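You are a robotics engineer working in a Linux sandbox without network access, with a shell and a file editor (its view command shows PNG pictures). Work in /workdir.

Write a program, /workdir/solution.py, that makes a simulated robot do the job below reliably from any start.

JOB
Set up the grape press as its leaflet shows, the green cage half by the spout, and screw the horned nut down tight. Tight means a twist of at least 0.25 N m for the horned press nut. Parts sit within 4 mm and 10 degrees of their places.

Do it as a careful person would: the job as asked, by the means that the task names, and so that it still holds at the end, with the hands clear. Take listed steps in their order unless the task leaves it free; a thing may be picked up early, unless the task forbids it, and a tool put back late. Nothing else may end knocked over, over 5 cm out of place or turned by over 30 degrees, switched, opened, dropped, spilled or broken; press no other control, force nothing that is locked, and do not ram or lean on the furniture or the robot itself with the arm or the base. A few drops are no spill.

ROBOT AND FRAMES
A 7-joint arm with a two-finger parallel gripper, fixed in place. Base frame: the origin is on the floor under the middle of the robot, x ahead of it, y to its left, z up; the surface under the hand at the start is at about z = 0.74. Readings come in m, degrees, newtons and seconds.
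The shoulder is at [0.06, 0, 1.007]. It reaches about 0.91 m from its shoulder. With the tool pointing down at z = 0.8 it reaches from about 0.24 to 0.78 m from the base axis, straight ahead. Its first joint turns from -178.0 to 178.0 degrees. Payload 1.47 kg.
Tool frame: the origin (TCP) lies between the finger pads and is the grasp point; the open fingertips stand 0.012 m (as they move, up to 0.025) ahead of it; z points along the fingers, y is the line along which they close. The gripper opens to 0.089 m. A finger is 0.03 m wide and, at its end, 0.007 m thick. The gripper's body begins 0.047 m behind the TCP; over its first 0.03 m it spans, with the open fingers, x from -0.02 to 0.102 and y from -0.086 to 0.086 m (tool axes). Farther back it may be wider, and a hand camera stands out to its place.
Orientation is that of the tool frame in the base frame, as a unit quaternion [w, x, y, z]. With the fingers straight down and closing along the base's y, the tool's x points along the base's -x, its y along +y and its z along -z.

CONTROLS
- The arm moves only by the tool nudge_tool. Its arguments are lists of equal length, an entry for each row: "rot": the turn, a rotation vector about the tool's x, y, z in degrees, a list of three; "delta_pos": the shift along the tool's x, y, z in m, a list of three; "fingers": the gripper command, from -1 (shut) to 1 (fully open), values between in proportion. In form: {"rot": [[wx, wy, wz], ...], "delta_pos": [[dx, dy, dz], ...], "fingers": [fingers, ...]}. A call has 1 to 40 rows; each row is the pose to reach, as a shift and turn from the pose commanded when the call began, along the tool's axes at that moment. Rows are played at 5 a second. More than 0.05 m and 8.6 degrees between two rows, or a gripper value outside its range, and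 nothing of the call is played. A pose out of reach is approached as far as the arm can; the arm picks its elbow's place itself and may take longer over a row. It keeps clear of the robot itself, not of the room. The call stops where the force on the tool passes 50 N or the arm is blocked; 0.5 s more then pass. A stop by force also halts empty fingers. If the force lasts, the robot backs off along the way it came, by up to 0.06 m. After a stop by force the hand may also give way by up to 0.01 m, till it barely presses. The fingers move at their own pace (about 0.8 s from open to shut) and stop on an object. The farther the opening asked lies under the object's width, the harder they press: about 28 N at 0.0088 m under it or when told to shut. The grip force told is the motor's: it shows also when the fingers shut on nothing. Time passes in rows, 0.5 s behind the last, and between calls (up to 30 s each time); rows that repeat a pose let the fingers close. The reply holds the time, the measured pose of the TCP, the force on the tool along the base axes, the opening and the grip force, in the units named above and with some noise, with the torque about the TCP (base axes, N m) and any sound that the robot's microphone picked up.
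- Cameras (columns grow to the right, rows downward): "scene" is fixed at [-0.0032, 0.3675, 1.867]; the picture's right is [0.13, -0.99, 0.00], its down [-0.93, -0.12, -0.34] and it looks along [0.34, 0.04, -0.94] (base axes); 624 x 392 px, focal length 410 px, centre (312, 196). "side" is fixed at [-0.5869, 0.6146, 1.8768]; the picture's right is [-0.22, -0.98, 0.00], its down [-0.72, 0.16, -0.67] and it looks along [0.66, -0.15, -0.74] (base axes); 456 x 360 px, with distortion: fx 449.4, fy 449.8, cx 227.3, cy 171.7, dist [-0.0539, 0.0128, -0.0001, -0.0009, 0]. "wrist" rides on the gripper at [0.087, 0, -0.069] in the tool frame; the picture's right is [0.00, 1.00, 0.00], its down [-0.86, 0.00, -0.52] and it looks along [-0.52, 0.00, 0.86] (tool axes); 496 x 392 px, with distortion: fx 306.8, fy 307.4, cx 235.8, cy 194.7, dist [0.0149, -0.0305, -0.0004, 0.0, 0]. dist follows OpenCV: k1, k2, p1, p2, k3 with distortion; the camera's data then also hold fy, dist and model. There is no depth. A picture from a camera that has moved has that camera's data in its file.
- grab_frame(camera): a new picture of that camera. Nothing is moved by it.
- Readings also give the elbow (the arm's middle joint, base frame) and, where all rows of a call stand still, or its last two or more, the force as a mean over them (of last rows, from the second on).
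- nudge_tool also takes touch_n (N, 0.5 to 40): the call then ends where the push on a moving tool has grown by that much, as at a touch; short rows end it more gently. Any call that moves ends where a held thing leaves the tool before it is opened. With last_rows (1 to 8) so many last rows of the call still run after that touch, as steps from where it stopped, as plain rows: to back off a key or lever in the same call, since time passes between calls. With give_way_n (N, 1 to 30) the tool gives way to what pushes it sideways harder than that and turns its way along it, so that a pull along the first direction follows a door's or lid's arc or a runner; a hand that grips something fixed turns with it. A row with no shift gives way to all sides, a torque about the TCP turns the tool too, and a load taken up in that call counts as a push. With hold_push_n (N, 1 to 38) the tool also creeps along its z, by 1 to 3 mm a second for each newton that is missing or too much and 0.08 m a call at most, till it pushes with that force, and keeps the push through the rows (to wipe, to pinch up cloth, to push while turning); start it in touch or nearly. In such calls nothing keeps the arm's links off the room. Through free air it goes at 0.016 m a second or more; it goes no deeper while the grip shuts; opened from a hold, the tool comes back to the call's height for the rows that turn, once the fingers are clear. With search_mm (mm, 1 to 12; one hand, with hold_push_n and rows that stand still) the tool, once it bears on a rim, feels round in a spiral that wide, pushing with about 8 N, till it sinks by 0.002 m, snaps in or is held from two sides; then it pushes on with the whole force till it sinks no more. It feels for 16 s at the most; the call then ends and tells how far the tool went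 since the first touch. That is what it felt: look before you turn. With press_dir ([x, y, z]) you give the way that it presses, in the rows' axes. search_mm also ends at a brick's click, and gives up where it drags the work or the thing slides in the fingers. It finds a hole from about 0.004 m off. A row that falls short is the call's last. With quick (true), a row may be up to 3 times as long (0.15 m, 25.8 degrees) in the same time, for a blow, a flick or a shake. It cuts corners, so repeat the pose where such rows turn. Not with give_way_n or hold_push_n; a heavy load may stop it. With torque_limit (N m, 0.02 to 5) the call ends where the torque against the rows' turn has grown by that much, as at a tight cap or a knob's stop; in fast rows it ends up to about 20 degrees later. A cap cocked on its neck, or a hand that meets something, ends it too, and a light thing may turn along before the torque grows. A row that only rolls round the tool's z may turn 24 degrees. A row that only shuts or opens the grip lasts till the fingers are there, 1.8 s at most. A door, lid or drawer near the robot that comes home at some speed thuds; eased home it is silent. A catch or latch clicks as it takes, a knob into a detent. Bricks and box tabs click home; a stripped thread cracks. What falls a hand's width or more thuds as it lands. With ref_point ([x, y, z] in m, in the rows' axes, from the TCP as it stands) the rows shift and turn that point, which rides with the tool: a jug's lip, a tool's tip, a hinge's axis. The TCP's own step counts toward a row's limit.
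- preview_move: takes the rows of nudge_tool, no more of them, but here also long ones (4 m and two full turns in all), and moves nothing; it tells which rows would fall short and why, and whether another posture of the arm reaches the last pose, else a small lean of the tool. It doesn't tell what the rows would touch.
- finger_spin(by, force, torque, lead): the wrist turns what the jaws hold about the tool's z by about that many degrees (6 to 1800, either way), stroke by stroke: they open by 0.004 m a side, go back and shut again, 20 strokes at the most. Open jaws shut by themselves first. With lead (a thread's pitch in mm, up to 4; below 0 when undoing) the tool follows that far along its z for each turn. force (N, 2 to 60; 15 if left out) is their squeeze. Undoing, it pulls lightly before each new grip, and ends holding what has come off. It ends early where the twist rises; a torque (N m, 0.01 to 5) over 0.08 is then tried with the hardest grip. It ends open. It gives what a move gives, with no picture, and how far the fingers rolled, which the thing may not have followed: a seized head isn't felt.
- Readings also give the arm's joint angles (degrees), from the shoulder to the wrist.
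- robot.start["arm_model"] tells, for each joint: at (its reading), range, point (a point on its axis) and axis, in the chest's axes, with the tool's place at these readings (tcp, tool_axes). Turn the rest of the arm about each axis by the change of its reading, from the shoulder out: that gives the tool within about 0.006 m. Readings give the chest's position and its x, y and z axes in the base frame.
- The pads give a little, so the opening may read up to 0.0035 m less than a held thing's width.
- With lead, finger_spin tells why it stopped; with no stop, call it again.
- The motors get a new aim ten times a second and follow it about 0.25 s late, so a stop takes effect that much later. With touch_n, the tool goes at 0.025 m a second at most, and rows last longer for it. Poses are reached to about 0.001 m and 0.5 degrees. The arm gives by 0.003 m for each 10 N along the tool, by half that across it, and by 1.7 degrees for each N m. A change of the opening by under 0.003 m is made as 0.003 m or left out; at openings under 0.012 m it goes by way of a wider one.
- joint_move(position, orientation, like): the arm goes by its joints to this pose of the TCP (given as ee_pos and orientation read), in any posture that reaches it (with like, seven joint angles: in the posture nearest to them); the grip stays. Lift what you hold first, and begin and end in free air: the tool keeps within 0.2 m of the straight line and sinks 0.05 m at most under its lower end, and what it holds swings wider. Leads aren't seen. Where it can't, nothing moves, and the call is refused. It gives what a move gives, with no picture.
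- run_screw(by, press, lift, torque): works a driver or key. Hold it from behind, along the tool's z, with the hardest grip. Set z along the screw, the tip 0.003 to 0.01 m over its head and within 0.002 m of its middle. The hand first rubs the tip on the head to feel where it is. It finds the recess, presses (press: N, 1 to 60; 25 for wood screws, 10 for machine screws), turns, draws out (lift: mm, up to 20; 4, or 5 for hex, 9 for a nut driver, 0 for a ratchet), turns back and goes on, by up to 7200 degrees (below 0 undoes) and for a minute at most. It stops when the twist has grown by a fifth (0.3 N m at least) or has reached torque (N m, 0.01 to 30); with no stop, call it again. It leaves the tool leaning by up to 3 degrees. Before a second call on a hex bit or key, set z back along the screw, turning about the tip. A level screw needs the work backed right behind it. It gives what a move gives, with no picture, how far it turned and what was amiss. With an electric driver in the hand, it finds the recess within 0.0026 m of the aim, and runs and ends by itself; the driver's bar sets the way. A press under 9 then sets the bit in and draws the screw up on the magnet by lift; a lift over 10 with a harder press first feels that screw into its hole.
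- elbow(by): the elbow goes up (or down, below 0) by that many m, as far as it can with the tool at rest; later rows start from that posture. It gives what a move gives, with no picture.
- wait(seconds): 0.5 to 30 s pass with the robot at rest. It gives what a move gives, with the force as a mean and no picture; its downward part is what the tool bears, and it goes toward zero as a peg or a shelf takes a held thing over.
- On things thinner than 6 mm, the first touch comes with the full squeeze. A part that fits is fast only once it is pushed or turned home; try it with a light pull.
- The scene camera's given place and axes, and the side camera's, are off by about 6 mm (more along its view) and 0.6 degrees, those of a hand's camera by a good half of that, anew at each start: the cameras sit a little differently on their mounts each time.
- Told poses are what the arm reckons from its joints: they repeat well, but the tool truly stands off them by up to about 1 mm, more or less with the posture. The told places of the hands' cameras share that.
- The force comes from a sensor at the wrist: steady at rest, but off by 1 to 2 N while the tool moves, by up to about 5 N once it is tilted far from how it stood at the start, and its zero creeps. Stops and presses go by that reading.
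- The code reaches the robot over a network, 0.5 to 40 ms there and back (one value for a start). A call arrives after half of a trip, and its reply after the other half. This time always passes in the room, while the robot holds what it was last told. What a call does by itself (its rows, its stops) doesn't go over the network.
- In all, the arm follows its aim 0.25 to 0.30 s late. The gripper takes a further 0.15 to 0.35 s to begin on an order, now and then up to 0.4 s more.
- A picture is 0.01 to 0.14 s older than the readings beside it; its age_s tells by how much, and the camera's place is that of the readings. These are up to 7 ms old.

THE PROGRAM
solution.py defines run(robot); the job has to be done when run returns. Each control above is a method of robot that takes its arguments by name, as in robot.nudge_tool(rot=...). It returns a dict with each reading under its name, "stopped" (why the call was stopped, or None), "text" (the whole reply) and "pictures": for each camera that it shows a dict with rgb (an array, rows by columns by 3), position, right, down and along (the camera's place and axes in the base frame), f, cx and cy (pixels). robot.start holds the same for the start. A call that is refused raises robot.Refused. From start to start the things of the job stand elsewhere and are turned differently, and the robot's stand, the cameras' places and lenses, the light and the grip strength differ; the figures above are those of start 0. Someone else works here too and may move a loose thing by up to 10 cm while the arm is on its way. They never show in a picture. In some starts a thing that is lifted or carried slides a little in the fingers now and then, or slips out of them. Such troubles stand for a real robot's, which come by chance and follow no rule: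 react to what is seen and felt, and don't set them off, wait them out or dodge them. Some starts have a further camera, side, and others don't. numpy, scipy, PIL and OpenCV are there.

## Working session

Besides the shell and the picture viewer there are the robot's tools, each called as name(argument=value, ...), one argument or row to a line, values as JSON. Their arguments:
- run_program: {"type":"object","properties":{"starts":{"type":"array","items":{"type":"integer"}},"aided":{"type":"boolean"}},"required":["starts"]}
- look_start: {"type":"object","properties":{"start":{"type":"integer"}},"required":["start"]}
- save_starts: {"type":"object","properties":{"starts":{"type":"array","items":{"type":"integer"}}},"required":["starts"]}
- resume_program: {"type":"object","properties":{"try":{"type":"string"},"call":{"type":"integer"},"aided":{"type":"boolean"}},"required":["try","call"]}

Start 0 reads:
time_s: 0.0
ee_pos: [0.3745, 0.0844, 1.0851]
orientation: [0.001, 0.0, 1.0, 0.001]
contact_force: [0.0, 0.0, 0.0]
moment: [0.0, 0.0, 0.0]
gripper_width: 0.0889
grip_force: 0.0
joint angles: [71.5, -41.6, -37.7, 123.8, -23.9, 91.1, -139.1]
elbow: [0.0382, -0.165, 1.2539]
chest position: [0.0001, 0.0001, 1.0069]
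chest axes: [[1.0, -0.0002, 0.0], [0.0002, 1.0, 0.0], [0.0, 0.0, 1.0]]
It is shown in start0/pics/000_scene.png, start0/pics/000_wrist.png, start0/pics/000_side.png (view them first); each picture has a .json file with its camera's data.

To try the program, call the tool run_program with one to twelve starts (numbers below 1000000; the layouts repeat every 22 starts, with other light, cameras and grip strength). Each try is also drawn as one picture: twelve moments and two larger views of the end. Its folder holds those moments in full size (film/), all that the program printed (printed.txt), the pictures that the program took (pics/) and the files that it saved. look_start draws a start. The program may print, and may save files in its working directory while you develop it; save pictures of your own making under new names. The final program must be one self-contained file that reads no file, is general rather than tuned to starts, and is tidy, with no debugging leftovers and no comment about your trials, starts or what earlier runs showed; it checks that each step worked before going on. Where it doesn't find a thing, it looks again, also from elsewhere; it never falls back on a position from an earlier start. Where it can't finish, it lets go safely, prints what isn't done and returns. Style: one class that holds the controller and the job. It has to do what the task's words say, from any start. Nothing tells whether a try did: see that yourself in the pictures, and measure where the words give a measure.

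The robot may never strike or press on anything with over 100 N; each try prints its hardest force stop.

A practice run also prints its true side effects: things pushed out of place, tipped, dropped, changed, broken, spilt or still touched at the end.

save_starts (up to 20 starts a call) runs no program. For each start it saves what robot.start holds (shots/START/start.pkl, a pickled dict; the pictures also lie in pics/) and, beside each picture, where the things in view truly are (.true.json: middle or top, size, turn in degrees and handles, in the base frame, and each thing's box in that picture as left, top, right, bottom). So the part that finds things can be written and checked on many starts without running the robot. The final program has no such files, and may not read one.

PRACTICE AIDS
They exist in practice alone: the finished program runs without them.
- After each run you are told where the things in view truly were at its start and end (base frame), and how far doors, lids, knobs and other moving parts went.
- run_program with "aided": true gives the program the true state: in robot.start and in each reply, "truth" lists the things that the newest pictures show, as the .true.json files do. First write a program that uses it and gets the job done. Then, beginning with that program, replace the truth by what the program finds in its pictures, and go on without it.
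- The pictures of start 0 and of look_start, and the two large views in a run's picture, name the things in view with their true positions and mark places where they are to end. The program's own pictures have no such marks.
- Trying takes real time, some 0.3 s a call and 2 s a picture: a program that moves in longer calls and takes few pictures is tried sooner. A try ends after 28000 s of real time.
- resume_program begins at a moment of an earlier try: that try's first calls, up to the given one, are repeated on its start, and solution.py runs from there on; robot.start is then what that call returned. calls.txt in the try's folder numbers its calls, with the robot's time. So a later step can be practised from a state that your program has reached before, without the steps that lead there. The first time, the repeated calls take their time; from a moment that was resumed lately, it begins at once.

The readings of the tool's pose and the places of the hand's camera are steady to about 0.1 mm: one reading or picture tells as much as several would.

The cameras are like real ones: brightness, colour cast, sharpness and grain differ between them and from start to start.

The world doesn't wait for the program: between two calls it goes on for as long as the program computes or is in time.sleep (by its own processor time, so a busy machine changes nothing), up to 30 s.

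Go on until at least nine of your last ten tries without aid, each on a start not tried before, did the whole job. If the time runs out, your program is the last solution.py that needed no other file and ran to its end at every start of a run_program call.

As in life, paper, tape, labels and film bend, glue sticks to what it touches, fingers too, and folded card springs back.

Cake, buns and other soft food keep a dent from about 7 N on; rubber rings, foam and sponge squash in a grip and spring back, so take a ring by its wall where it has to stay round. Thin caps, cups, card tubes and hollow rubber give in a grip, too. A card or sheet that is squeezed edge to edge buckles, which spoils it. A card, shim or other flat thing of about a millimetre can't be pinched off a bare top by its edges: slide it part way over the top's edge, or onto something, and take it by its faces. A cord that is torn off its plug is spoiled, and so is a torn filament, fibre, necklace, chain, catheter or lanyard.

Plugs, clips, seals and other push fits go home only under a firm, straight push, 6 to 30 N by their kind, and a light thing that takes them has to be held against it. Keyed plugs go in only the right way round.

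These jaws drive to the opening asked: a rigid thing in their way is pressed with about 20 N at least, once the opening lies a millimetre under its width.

```bash
cd /workdir; ls -laR . | head -50; cat start0/pics/*.json; nproc; free -g; python3 -c "import cv2, scipy, numpy; print(cv2.__version__, scipy.__version__, numpy.__version__)"; pip list 2>/dev/null
```

```text
.:
total 16
drwxr-xr-x  4 agent agent 4096 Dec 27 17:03 .
drwxr-xr-x 22 root  root  4096 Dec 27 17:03 ..
drwxr-xr-x  2 agent agent 4096 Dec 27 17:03 pics
drwxr-xr-x  3 agent agent 4096 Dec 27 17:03 start0

./pics:
total 8
drwxr-xr-x 2 agent agent 4096 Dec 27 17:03 .
drwxr-xr-x 4 agent agent 4096 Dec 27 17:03 ..

./start0:
total 12
drwxr-xr-x 3 agent agent 4096 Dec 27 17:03 .
drwxr-xr-x 4 agent agent 4096 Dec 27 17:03 ..
drwxr-xr-x 2 agent agent 4096 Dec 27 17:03 pics

./start0/pics:
total 964
drwxr-xr-x 2 agent agent   4096 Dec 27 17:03 .
drwxr-xr-x 3 agent agent   4096 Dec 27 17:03 ..
-rw-r--r-- 1 agent agent    196 Jan  1  1970 000_scene.json
-rw-r--r-- 1 agent agent 409359 Jan  1  1970 000_scene.png
-rw-r--r-- 1 agent agent    279 Jan  1  1970 000_side.json
-rw-r--r-- 1 agent agent 274046 Jan  1  1970 000_side.png
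-rw-r--r-- 1 agent agent    268 Jan  1  1970 000_wrist.json
-rw-r--r-- 1 agent agent 281240 Jan  1  1970 000_wrist.png
{"position": [-0.0032, 0.3675, 1.867], "right": [0.1255, -0.9921, 0.0], "down": [-0.9327, -0.118, -0.3407], "along": [0.338, 0.0428, -0.9402], "f": 409.6, "cx": 312.0, "cy": 196.0, "age_s": 0.101}{"position": [-0.5869, 0.6146, 1.8768], "right": [-0.2171, -0.9761, 0.0], "down": [-0.7226, 0.1607, -0.6723], "along": [0.6563, -0.146, -0.7402], "f": 449.4, "cx": 227.3, "cy": 171.7, "fy": 449.8, "dist": [-0.0539, 0.0128, -0.0001, -0.0009, 0], "model": "radial", "age_s": 0.119}{"position": [0.2875, 0.0851, 1.1548], "right": [-0.0008, 1.0, 0.0012], "down": [0.8556, 0.0, 0.5175], "along": [0.5175, 0.0015, -0.8556], "f": 306.8, "cx": 235.8, "cy": 194.7, "fy": 307.4, "dist": [0.0149, -0.0305, -0.0004, 0.0, 0], "model": "radial", "age_s": 0.095}2
               total        used        free      shared  buff/cache   available
Mem:               3           0           3           0           0           3
Swap:              0           0           0
4.12.0 1.16.1 2.3.5
```

View /workdir/start0/pics/000_scene.png

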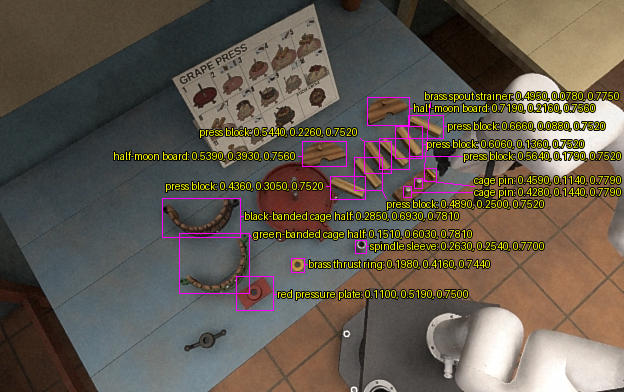

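View /workdir/start0/pics/000_wrist.png

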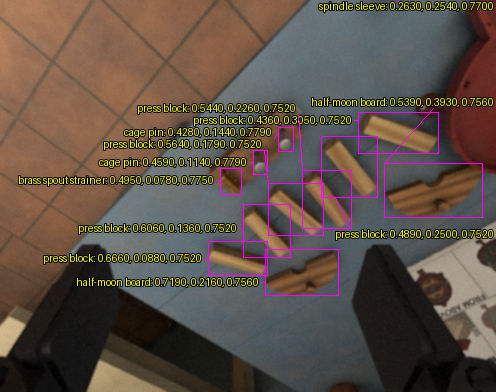

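View /workdir/start0/pics/000_side.png

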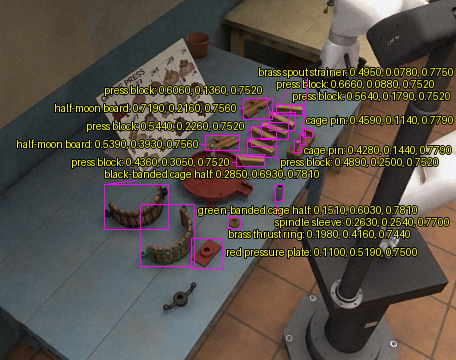

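save_starts(
  starts=[0,1,2,3,4,5,6,7,8,9,10,11,12,13,14,15,16,17,18,19],
)

```text
shots/0: start.pkl, pics/000_scene.true.json, pics/000_wrist.true.json, pics/000_side.true.json
shots/1: start.pkl, pics/000_scene.true.json, pics/000_wrist.true.json, pics/000_side.true.json
shots/2: start.pkl, pics/000_scene.true.json, pics/000_wrist.true.json, pics/000_side.true.json
shots/3: start.pkl, pics/000_scene.true.json, pics/000_wrist.true.json, pics/000_side.true.json
shots/4: start.pkl, pics/000_scene.true.json, pics/000_wrist.true.json, pics/000_side.true.json
shots/5: start.pkl, pics/000_scene.true.json, pics/000_wrist.true.json, pics/000_side.true.json
shots/6: start.pkl, pics/000_scene.true.json, pics/000_wrist.true.json, pics/000_side.true.json
shots/7: start.pkl, pics/000_scene.true.json, pics/000_wrist.true.json, pics/000_side.true.json
shots/8: start.pkl, pics/000_scene.true.json, pics/000_wrist.true.json, pics/000_side.true.json
shots/9: start.pkl, pics/000_scene.true.json, pics/000_wrist.true.json, pics/000_side.true.json
shots/10: start.pkl, pics/000_scene.true.json, pics/000_wrist.true.json, pics/000_side.true.json
shots/11: start.pkl, pics/000_scene.true.json, pics/000_wrist.true.json, pics/000_side.true.json
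shots/12: start.pkl, pics/000_scene.true.json, pics/000_wrist.true.json, pics/000_side.true.json
shots/13: start.pkl, pics/000_scene.true.json, pics/000_wrist.true.json, pics/000_side.true.json
shots/14: start.pkl, pics/000_scene.true.json, pics/000_wrist.true.json, pics/000_side.true.json
shots/15: start.pkl, pics/000_scene.true.json, pics/000_wrist.true.json, pics/000_side.true.json
shots/16: start.pkl, pics/000_scene.true.json, pics/000_wrist.true.json, pics/000_side.true.json
shots/17: start.pkl, pics/000_scene.true.json, pics/000_wrist.true.json, pics/000_side.true.json
shots/18: start.pkl, pics/000_scene.true.json, pics/000_wrist.true.json, pics/000_side.true.json
shots/19: start.pkl, pics/000_scene.true.json, pics/000_wrist.true.json, pics/000_side.true.json
```

```bash
cd /workdir; ls -R shots | head -40; cat shots/0/pics/*scene*.true.json
```

```text
shots:
0
1
10
11
12
13
14
15
16
17
18
19
2
3
4
5
6
7
8
9

shots/0:
pics
start.pkl

shots/0/pics:
000_scene.json
000_scene.png
000_scene.true.json
000_side.json
000_side.png
000_side.true.json
000_wrist.json
000_wrist.png
000_wrist.true.json

shots/1:
pics
start.pkl
{"time_s": 0.0, "things": [{"name": "black-banded cage half", "centre": [0.285, 0.693, 0.781], "size": [0.208, 0.09, 0.082], "yaw": -76.0, "tilt": 0, "foot_top_z": [0.74, 0.822], "box": [162, 198, 240, 237]}, {"name": "green-banded cage half", "centre": [0.151, 0.603, 0.781], "size": [0.208, 0.09, 0.082], "yaw": -45.0, "tilt": 0, "foot_top_z": [0.74, 0.822], "box": [179, 233, 249, 293]}, {"name": "half-moon board", "centre": [0.539, 0.393, 0.756], "size": [0.136, 0.067, 0.033], "yaw": -65.0, "tilt": 0, "foot_top_z": [0.74, 0.773], "box": [302, 141, 346, 166]}, {"name": "half-moon board", "centre": [0.719, 0.216, 0.756], "size": [0.136, 0.067, 0.033], "yaw":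 -58.0, "tilt": 0, "foot_top_z": [0.74, 0.773], "box": [367, 97, 409, 125]}, {"name": "press block", "centre": [0.436, 0.305, 0.752], "size": [0.1, 0.024, 0.024], "yaw": 73.0, "tilt": 0, "foot_top_z": [0.74, 0.764], "box": [330, 176, 365, 199]}, {"name": "press block", "centre": [0.489, 0.25, 0.752], "size": [0.1, 0.024, 0.024], "yaw": 43.0, "tilt": 0, "foot_top_z": [0.74, 0.764], "box": [354, 157, 382, 190]}, {"name": "press block", "centre": [0.544, 0.226, 0.752], "size": [0.1, 0.024, 0.024], "yaw": 39.0, "tilt": 0, "foot_top_z": [0.74, 0.764], "box": [364, 141, 391, 173]}, {"name": "press block", "centre": [0.564, 0.179, 0.752], "size": [0.1, 0.024, 0.024], "yaw": 48.0, "tilt": 0, "foot_top_z": [0.74, 0.764], "box": [379, 138, 409, 169]}, {"name": "press block", "centre": [0.606, 0.136, 0.752], "size": [0.1, 0.024, 0.024], "yaw": 39.0, "tilt": 0, "foot_top_z": [0.74, 0.764], "box": [395, 126, 422, 158]}, {"name": "press block", "centre": [0.666, 0.088, 0.752], "size": [0.1, 0.024, 0.024], "yaw": 68.0, "tilt": 0, "foot_top_z": [0.74, 0.764], "box": [408, 115, 443, 138]}, {"name": "spindle sleeve", "centre": [0.263, 0.254, 0.77], "size": [0.024, 0.024, 0.06], "yaw": -52.0, "tilt": 0, "foot_top_z": [0.74, 0.8], "box": [355, 240, 366, 253]}, {"name": "red pressure plate", "centre": [0.11, 0.519, 0.75], "size": [0.084, 0.048, 0.02], "yaw": -48.0, "tilt": 0, "foot_top_z": [0.74, 0.76], "box": [236, 276, 273, 310]}, {"name": "brass thrust ring", "centre": [0.198, 0.416, 0.744], "size": [0.036, 0.036, 0.009], "yaw": -34.0, "tilt": 0, "foot_top_z": [0.74, 0.749], "box": [291, 258, 304, 272]}, {"name": "cage pin", "centre": [0.428, 0.144, 0.779], "size": [0.016, 0.016, 0.077], "yaw": -45.0, "tilt": 2, "foot_top_z": [0.74, 0.817], "box": [403, 186, 411, 197]}, {"name": "cage pin",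 "centre": [0.459, 0.114, 0.779], "size": [0.016, 0.016, 0.077], "yaw": -45.0, "tilt": 2, "foot_top_z": [0.74, 0.817], "box": [414, 178, 422, 188]}, {"name": "brass spout strainer", "centre": [0.495, 0.078, 0.775], "size": [0.034, 0.008, 0.039], "yaw": 45.0, "tilt": 0, "foot_top_z": [0.756, 0.795], "box": [424, 168, 436, 181]}]}
```

```bash
cd /workdir; python3 -c "
import pickle, json, numpy as np
d=pickle.load(open('shots/0/start.pkl','rb'))
for k,v in d.items():
    if k=='pictures':
        for c,p in v.items(): print(c,{a:(b.shape if a=='rgb' else b) for a,b in p.items()})
    else: print(k,v)
for c in ['wrist','side']:
    print(c)
    for t in json.load(open(f'shots/0/pics/000_{c}.true.json'))['things']: print(t)
"
mkdir -p v; python3 -c "
import cv2, numpy as np
im=cv2.imread('shots/0/pics/000_scene.png')
cv2.imwrite('v/a.png',cv2.resize(im,None,fx=2.5,fy=2.5,interpolation=cv2.INTER_CUBIC))
ims=[cv2.imread(f'shots/{i}/pics/000_scene.png') for i in range(12)]
print([i.shape for i in ims])
ims=[cv2.resize(i,(624,392)) for i in ims]
cv2.imwrite('v/b.png',np.vstack([np.hstack(ims[r*3:r*3+3]) for r in range(4)]))
"
```

```text
stopped None
text time_s: 0.0
ee_pos: [0.3745, 0.0844, 1.0851]
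orientation: [0.001, 0.0, 1.0, 0.001]
contact_force: [0.0, 0.0, 0.0]
moment: [0.0, 0.0, 0.0]
gripper_width: 0.0889
grip_force: 0.0
joint angles: [71.5, -41.6, -37.7, 123.8, -23.9, 91.1, -139.1]
elbow: [0.0382, -0.165, 1.2539]
chest position: [0.0001, 0.0001, 1.0069]
chest axes: [[1.0, -0.0002, 0.0], [0.0002, 1.0, 0.0], [0.0, 0.0, 1.0]]
time_s 0.0
ee_pos [0.3745, 0.0844, 1.0851]
orientation [0.001, 0.0, 1.0, 0.001]
contact_force [0.0, 0.0, 0.0]
moment [0.0, 0.0, 0.0]
gripper_width 0.0889
grip_force 0.0
joint angles [71.5, -41.6, -37.7, 123.8, -23.9, 91.1, -139.1]
elbow [0.0382, -0.165, 1.2539]
chest position [0.0001, 0.0001, 1.0069]
chest axes [[1.0, -0.0002, 0.0], [0.0002, 1.0, 0.0], [0.0, 0.0, 1.0]]
scene {'position': array([-0.0032,  0.3675,  1.867 ]), 'right': array([ 0.1255, -0.9921,  0.    ]), 'down': array([-0.9327, -0.118 , -0.3407]), 'along': array([ 0.338 ,  0.0428, -0.9402]), 'f': 409.6, 'cx': 312.0, 'cy': 196.0, 'age_s': 0.101, 'rgb': (392, 624, 3)}
wrist {'position': array([0.2875, 0.0851, 1.1548]), 'right': array([-8.0e-04,  1.0e+00,  1.2e-03]), 'down': array([0.8556, 0.    , 0.5175]), 'along': array([ 0.5175,  0.0015, -0.8556]), 'f': 306.8, 'cx': 235.8, 'cy': 194.7, 'fy': 307.4, 'dist': array([ 0.0149, -0.0305, -0.0004,  0.    ,  0.    ]), 'model': 'radial', 'age_s': 0.095, 'rgb': (392, 496, 3)}
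side {'position': array([-0.5869,  0.6146,  1.8768]), 'right': array([-0.2171, -0.9761,  0.    ]), 'down': array([-0.7226,  0.1607, -0.6723]), 'along': array([ 0.6563, -0.146 , -0.7402]), 'f': 449.4, 'cx': 227.3, 'cy': 171.7, 'fy': 449.8, 'dist': array([-0.0539,  0.0128, -0.0001, -0.0009,  0.    ]), 'model': 'radial', 'age_s': 0.119, 'rgb': (360, 456, 3)}
arm_model {'at': [71.45, -41.56, -37.68, 123.76, -23.92, 91.1, -139.13], 'range': [[-175.0, 175.0], [-116.0, 118.0], [-175.0, 175.0], [-3.0, 181.0], [-175.0, 175.0], [-95.0, 178.0], [-175.0, 175.0]], 'point': [[0.06, 0.0, 0.0], [0.06, 0.0, 0.0], [-0.0018, -0.1843, 0.2192], [0.0385, -0.165, 0.2468], [0.3168, 0.0345, 0.3247], [0.3168, 0.0345, 0.3247], [0.3743, 0.0844, 0.2278]], 'axis': [[0.0, 0.0, 1.0], [-0.9481, 0.3181, 0.0], [-0.211, -0.6289, 0.7483], [-0.6049, 0.6854, 0.4055], [0.7557, 0.6547, 0.0207], [-0.6548, 0.7558, 0.0], [0.0011, 0.001, -1.0]], 'slides': [False, False, False, False, False, False, False], 'tcp': [0.3745, 0.0845, 0.078], 'tool_axes': [[-1.0, -0.0006, -0.0011], [-0.0006, 1.0, 0.001], [0.0011, 0.001, -1.0]]}
wrist
{'name': 'black-banded cage half', 'centre': [0.285, 0.693, 0.781], 'size': [0.208, 0.09, 0.082], 'yaw': -76.0, 'tilt': 0, 'foot_top_z': [0.74, 0.822]}
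{'name': 'green-banded cage half', 'centre': [0.151, 0.603, 0.781], 'size': [0.208, 0.09, 0.082], 'yaw': -45.0, 'tilt': 0, 'foot_top_z': [0.74, 0.822]}
{'name': 'half-moon board', 'centre': [0.539, 0.393, 0.756], 'size': [0.136, 0.067, 0.033], 'yaw': -65.0, 'tilt': 0, 'foot_top_z': [0.74, 0.773], 'box': [384, 163, 482, 217]}
{'name': 'half-moon board', 'centre': [0.719, 0.216, 0.756], 'size': [0.136, 0.067, 0.033], 'yaw': -58.0, 'tilt': 0, 'foot_top_z': [0.74, 0.773], 'box': [265, 249, 338, 295]}
{'name': 'press block', 'centre': [0.436, 0.305, 0.752], 'size': [0.1, 0.024, 0.024], 'yaw': 73.0, 'tilt': 0, 'foot_top_z': [0.74, 0.764], 'box': [358, 112, 438, 153]}
{'name': 'press block', 'centre': [0.489, 0.25, 0.752], 'size': [0.1, 0.024, 0.024], 'yaw': 43.0, 'tilt': 0, 'foot_top_z': [0.74, 0.764], 'box': [321, 136, 377, 197]}
{'name': 'press block', 'centre': [0.544, 0.226, 0.752], 'size': [0.1, 0.024, 0.024], 'yaw': 39.0, 'tilt': 0, 'foot_top_z': [0.74, 0.764], 'box': [302, 170, 351, 228]}
{'name': 'press block', 'centre': [0.564, 0.179, 0.752], 'size': [0.1, 0.024, 0.024], 'yaw': 48.0, 'tilt': 0, 'foot_top_z': [0.74, 0.764], 'box': [268, 183, 323, 235]}
{'name': 'press block', 'centre': [0.606, 0.136, 0.752], 'size': [0.1, 0.024, 0.024], 'yaw': 39.0, 'tilt': 0, 'foot_top_z': [0.74, 0.764], 'box': [243, 204, 290, 257]}
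{'name': 'press block', 'centre': [0.666, 0.088, 0.752], 'size': [0.1, 0.024, 0.024], 'yaw': 68.0, 'tilt': 0, 'foot_top_z': [0.74, 0.764], 'box': [208, 241, 267, 275]}
{'name': 'spindle sleeve', 'centre': [0.263, 0.254, 0.77], 'size': [0.024, 0.024, 0.06], 'yaw': -52.0, 'tilt': 0, 'foot_top_z': [0.74, 0.8], 'box': [378, -15, 421, -7]}
{'name': 'red pressure plate', 'centre': [0.11, 0.519, 0.75], 'size': [0.084, 0.048, 0.02], 'yaw': -48.0, 'tilt': 0, 'foot_top_z': [0.74, 0.76]}
{'name': 'brass thrust ring', 'centre': [0.198, 0.416, 0.744], 'size': [0.036, 0.036, 0.009], 'yaw': -34.0, 'tilt': 0, 'foot_top_z': [0.74, 0.749]}
{'name': 'cage pin', 'centre': [0.428, 0.144, 0.779], 'size': [0.016, 0.016, 0.077], 'yaw': -45.0, 'tilt': 2, 'foot_top_z': [0.74, 0.817], 'box': [278, 127, 293, 151]}
{'name': 'cage pin', 'centre': [0.459, 0.114, 0.779], 'size': [0.016, 0.016, 0.077], 'yaw': -45.0, 'tilt': 2, 'foot_top_z': [0.74, 0.817], 'box': [253, 150, 267, 174]}
{'name': 'brass spout strainer', 'centre': [0.495, 0.078, 0.775], 'size': [0.034, 0.008, 0.039], 'yaw': 45.0, 'tilt': 0, 'foot_top_z': [0.756, 0.795], 'box': [220, 168, 241, 194]}
side
{'name': 'black-banded cage half', 'centre': [0.285, 0.693, 0.781], 'size': [0.208, 0.09, 0.082], 'yaw': -76.0, 'tilt': 0, 'foot_top_z': [0.74, 0.822], 'box': [104, 184, 168, 229]}
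{'name': 'green-banded cage half', 'centre': [0.151, 0.603, 0.781], 'size': [0.208, 0.09, 0.082], 'yaw': -45.0, 'tilt': 0, 'foot_top_z': [0.74, 0.822], 'box': [140, 204, 194, 266]}
{'name': 'half-moon board', 'centre': [0.539, 0.393, 0.756], 'size': [0.136, 0.067, 0.033], 'yaw': -65.0, 'tilt': 0, 'foot_top_z': [0.74, 0.773], 'box': [205, 135, 239, 150]}
{'name': 'half-moon board', 'centre': [0.719, 0.216, 0.756], 'size': [0.136, 0.067, 0.033], 'yaw': -58.0, 'tilt': 0, 'foot_top_z': [0.74, 0.773], 'box': [243, 98, 272, 119]}
{'name': 'press block', 'centre': [0.436, 0.305, 0.752], 'size': [0.1, 0.024, 0.024], 'yaw': 73.0, 'tilt': 0, 'foot_top_z': [0.74, 0.764], 'box': [236, 154, 264, 166]}
{'name': 'press block', 'centre': [0.489, 0.25, 0.752], 'size': [0.1, 0.024, 0.024], 'yaw': 43.0, 'tilt': 0, 'foot_top_z': [0.74, 0.764], 'box': [247, 138, 276, 157]}
{'name': 'press block', 'centre': [0.544, 0.226, 0.752], 'size': [0.1, 0.024, 0.024], 'yaw': 39.0, 'tilt': 0, 'foot_top_z': [0.74, 0.764], 'box': [251, 126, 276, 146]}
{'name': 'press block', 'centre': [0.564, 0.179, 0.752], 'size': [0.1, 0.024, 0.024], 'yaw': 48.0, 'tilt': 0, 'foot_top_z': [0.74, 0.764], 'box': [261, 122, 288, 139]}
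{'name': 'press block', 'centre': [0.606, 0.136, 0.752], 'size': [0.1, 0.024, 0.024], 'yaw': 39.0, 'tilt': 0, 'foot_top_z': [0.74, 0.764], 'box': [269, 112, 295, 130]}
{'name': 'press block', 'centre': [0.666, 0.088, 0.752], 'size': [0.1, 0.024, 0.024], 'yaw': 68.0, 'tilt': 0, 'foot_top_z': [0.74, 0.764], 'box': [276, 104, 303, 115]}
{'name': 'spindle sleeve', 'centre': [0.263, 0.254, 0.77], 'size': [0.024, 0.024, 0.06], 'yaw': -52.0, 'tilt': 0, 'foot_top_z': [0.74, 0.8], 'box': [275, 184, 283, 201]}
{'name': 'red pressure plate', 'centre': [0.11, 0.519, 0.75], 'size': [0.084, 0.048, 0.02], 'yaw': -48.0, 'tilt': 0, 'foot_top_z': [0.74, 0.76], 'box': [191, 238, 222, 268]}
{'name': 'brass thrust ring', 'centre': [0.198, 0.416, 0.744], 'size': [0.036, 0.036, 0.009], 'yaw': -34.0, 'tilt': 0, 'foot_top_z': [0.74, 0.749], 'box': [228, 217, 240, 228]}
{'name': 'cage pin', 'centre': [0.428, 0.144, 0.779], 'size': [0.016, 0.016, 0.077], 'yaw': -45.0, 'tilt': 2, 'foot_top_z': [0.74, 0.817], 'box': [294, 140, 300, 152]}
{'name': 'cage pin', 'centre': [0.459, 0.114, 0.779], 'size': [0.016, 0.016, 0.077], 'yaw': -45.0, 'tilt': 2, 'foot_top_z': [0.74, 0.817], 'box': [300, 132, 305, 144]}
{'name': 'brass spout strainer', 'centre': [0.495, 0.078, 0.775], 'size': [0.034, 0.008, 0.039], 'yaw': 45.0, 'tilt': 0, 'foot_top_z': [0.756, 0.795], 'box': [303, 128, 312, 137]}
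[(392, 624, 3), (392, 624, 3), (392, 624, 3), (392, 624, 3), (392, 624, 3), (392, 624, 3), (392, 624, 3), (392, 624, 3), (392, 624, 3), (392, 624, 3), (392, 624, 3), (392, 624, 3)]
```

View /workdir/v/a.png

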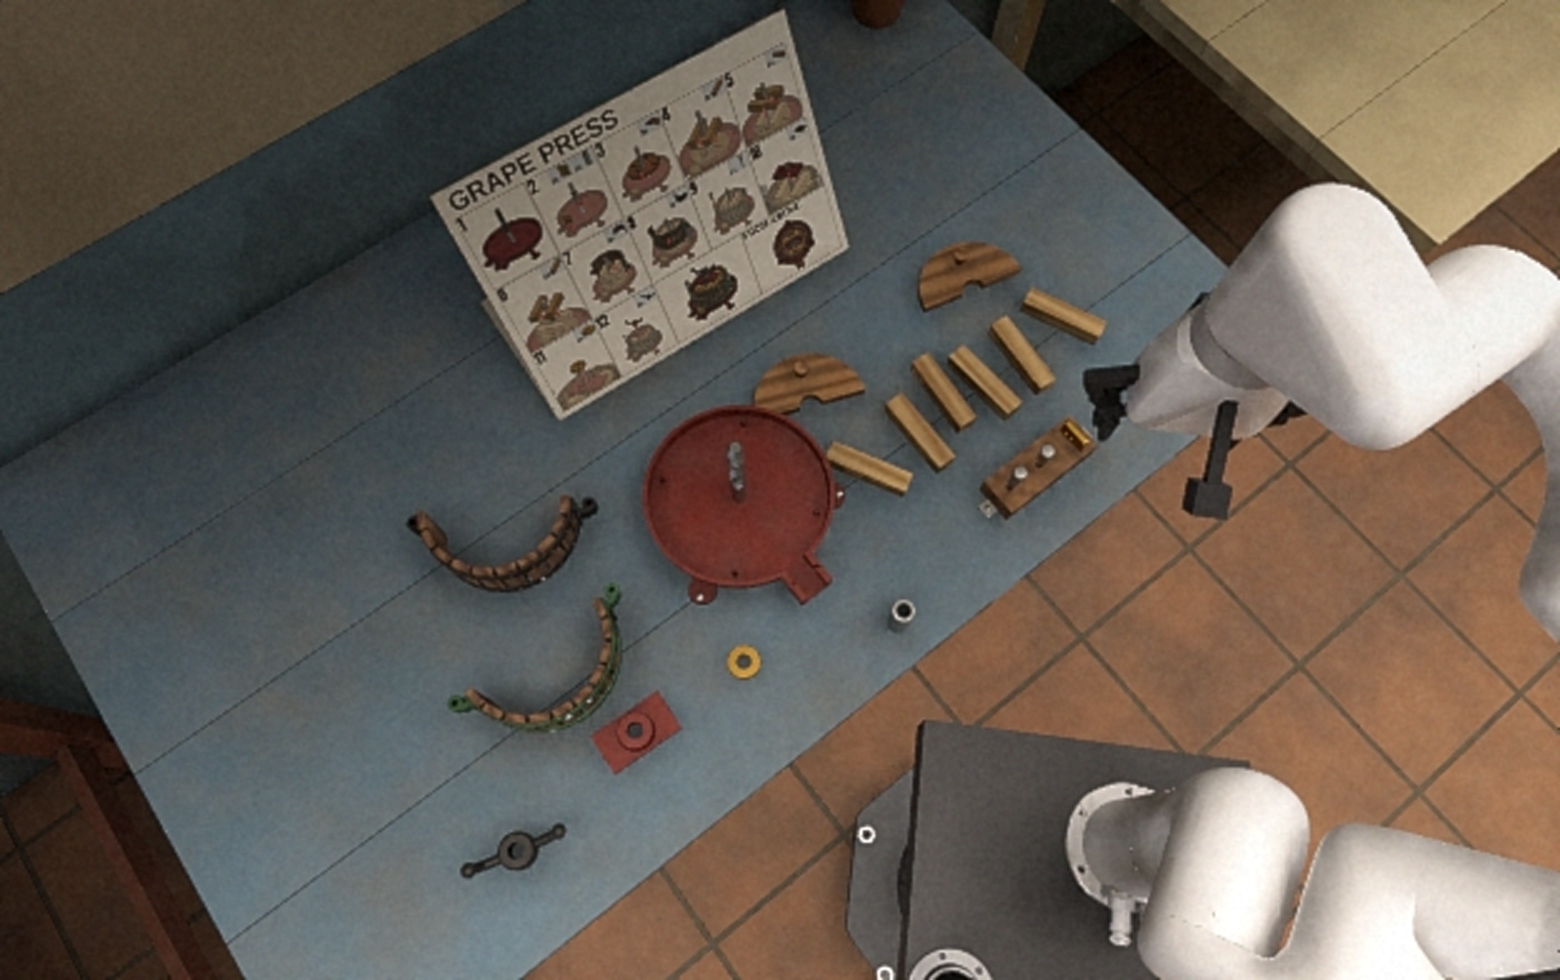

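View /workdir/v/b.png

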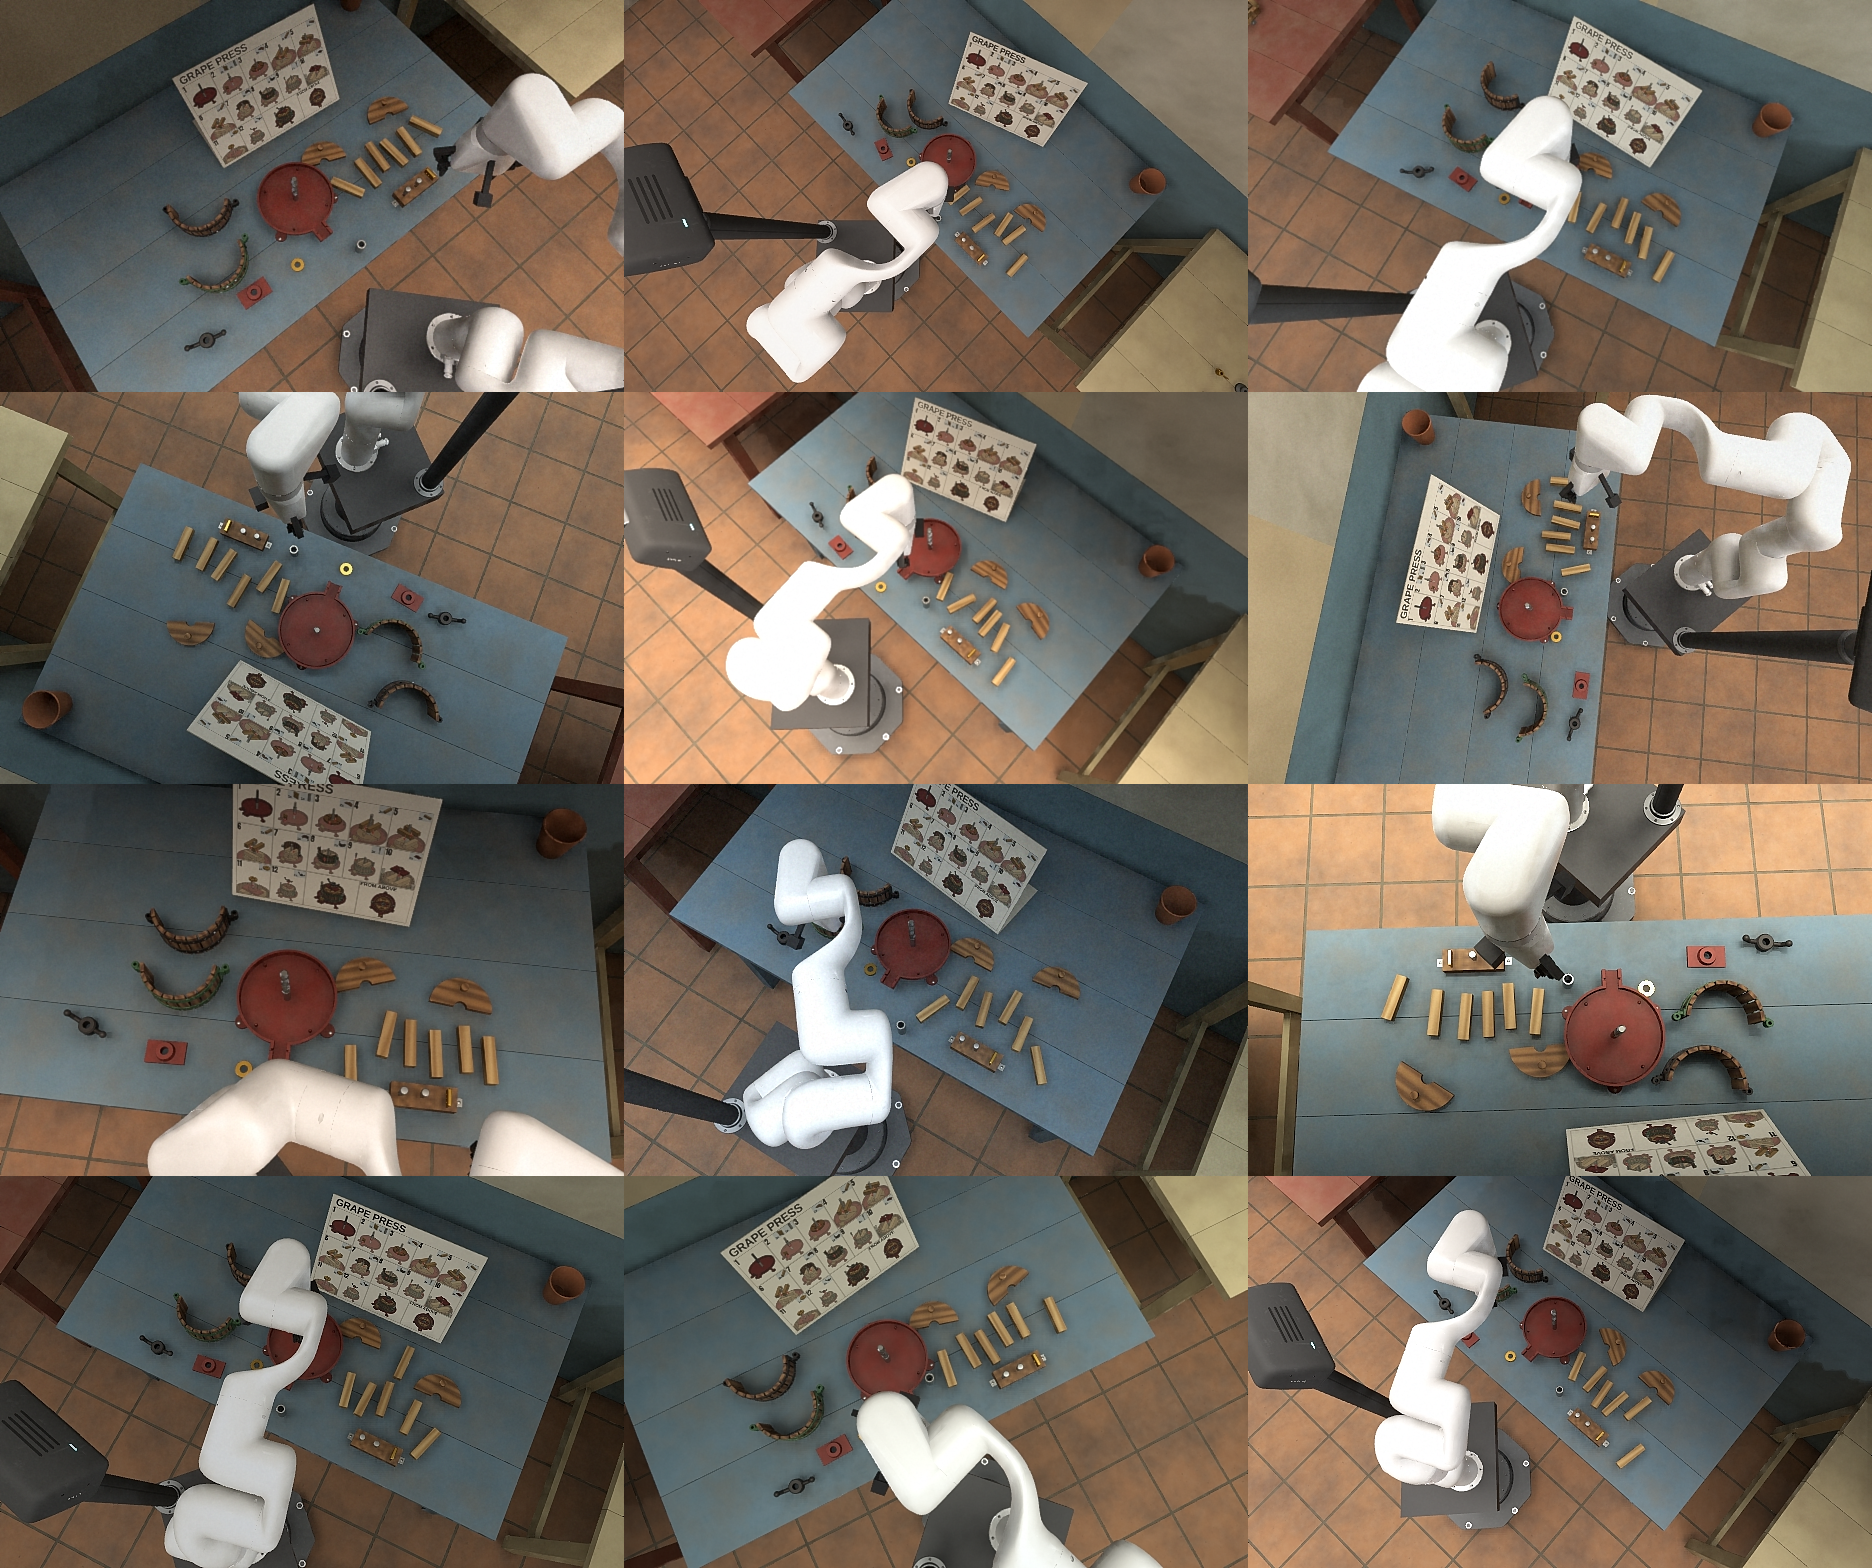

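save_starts(
  starts=[20,21],
)

```text
shots/20: start.pkl, pics/000_scene.true.json, pics/000_wrist.true.json, pics/000_side.true.json
shots/21: start.pkl, pics/000_scene.true.json, pics/000_wrist.true.json, pics/000_side.true.json
```

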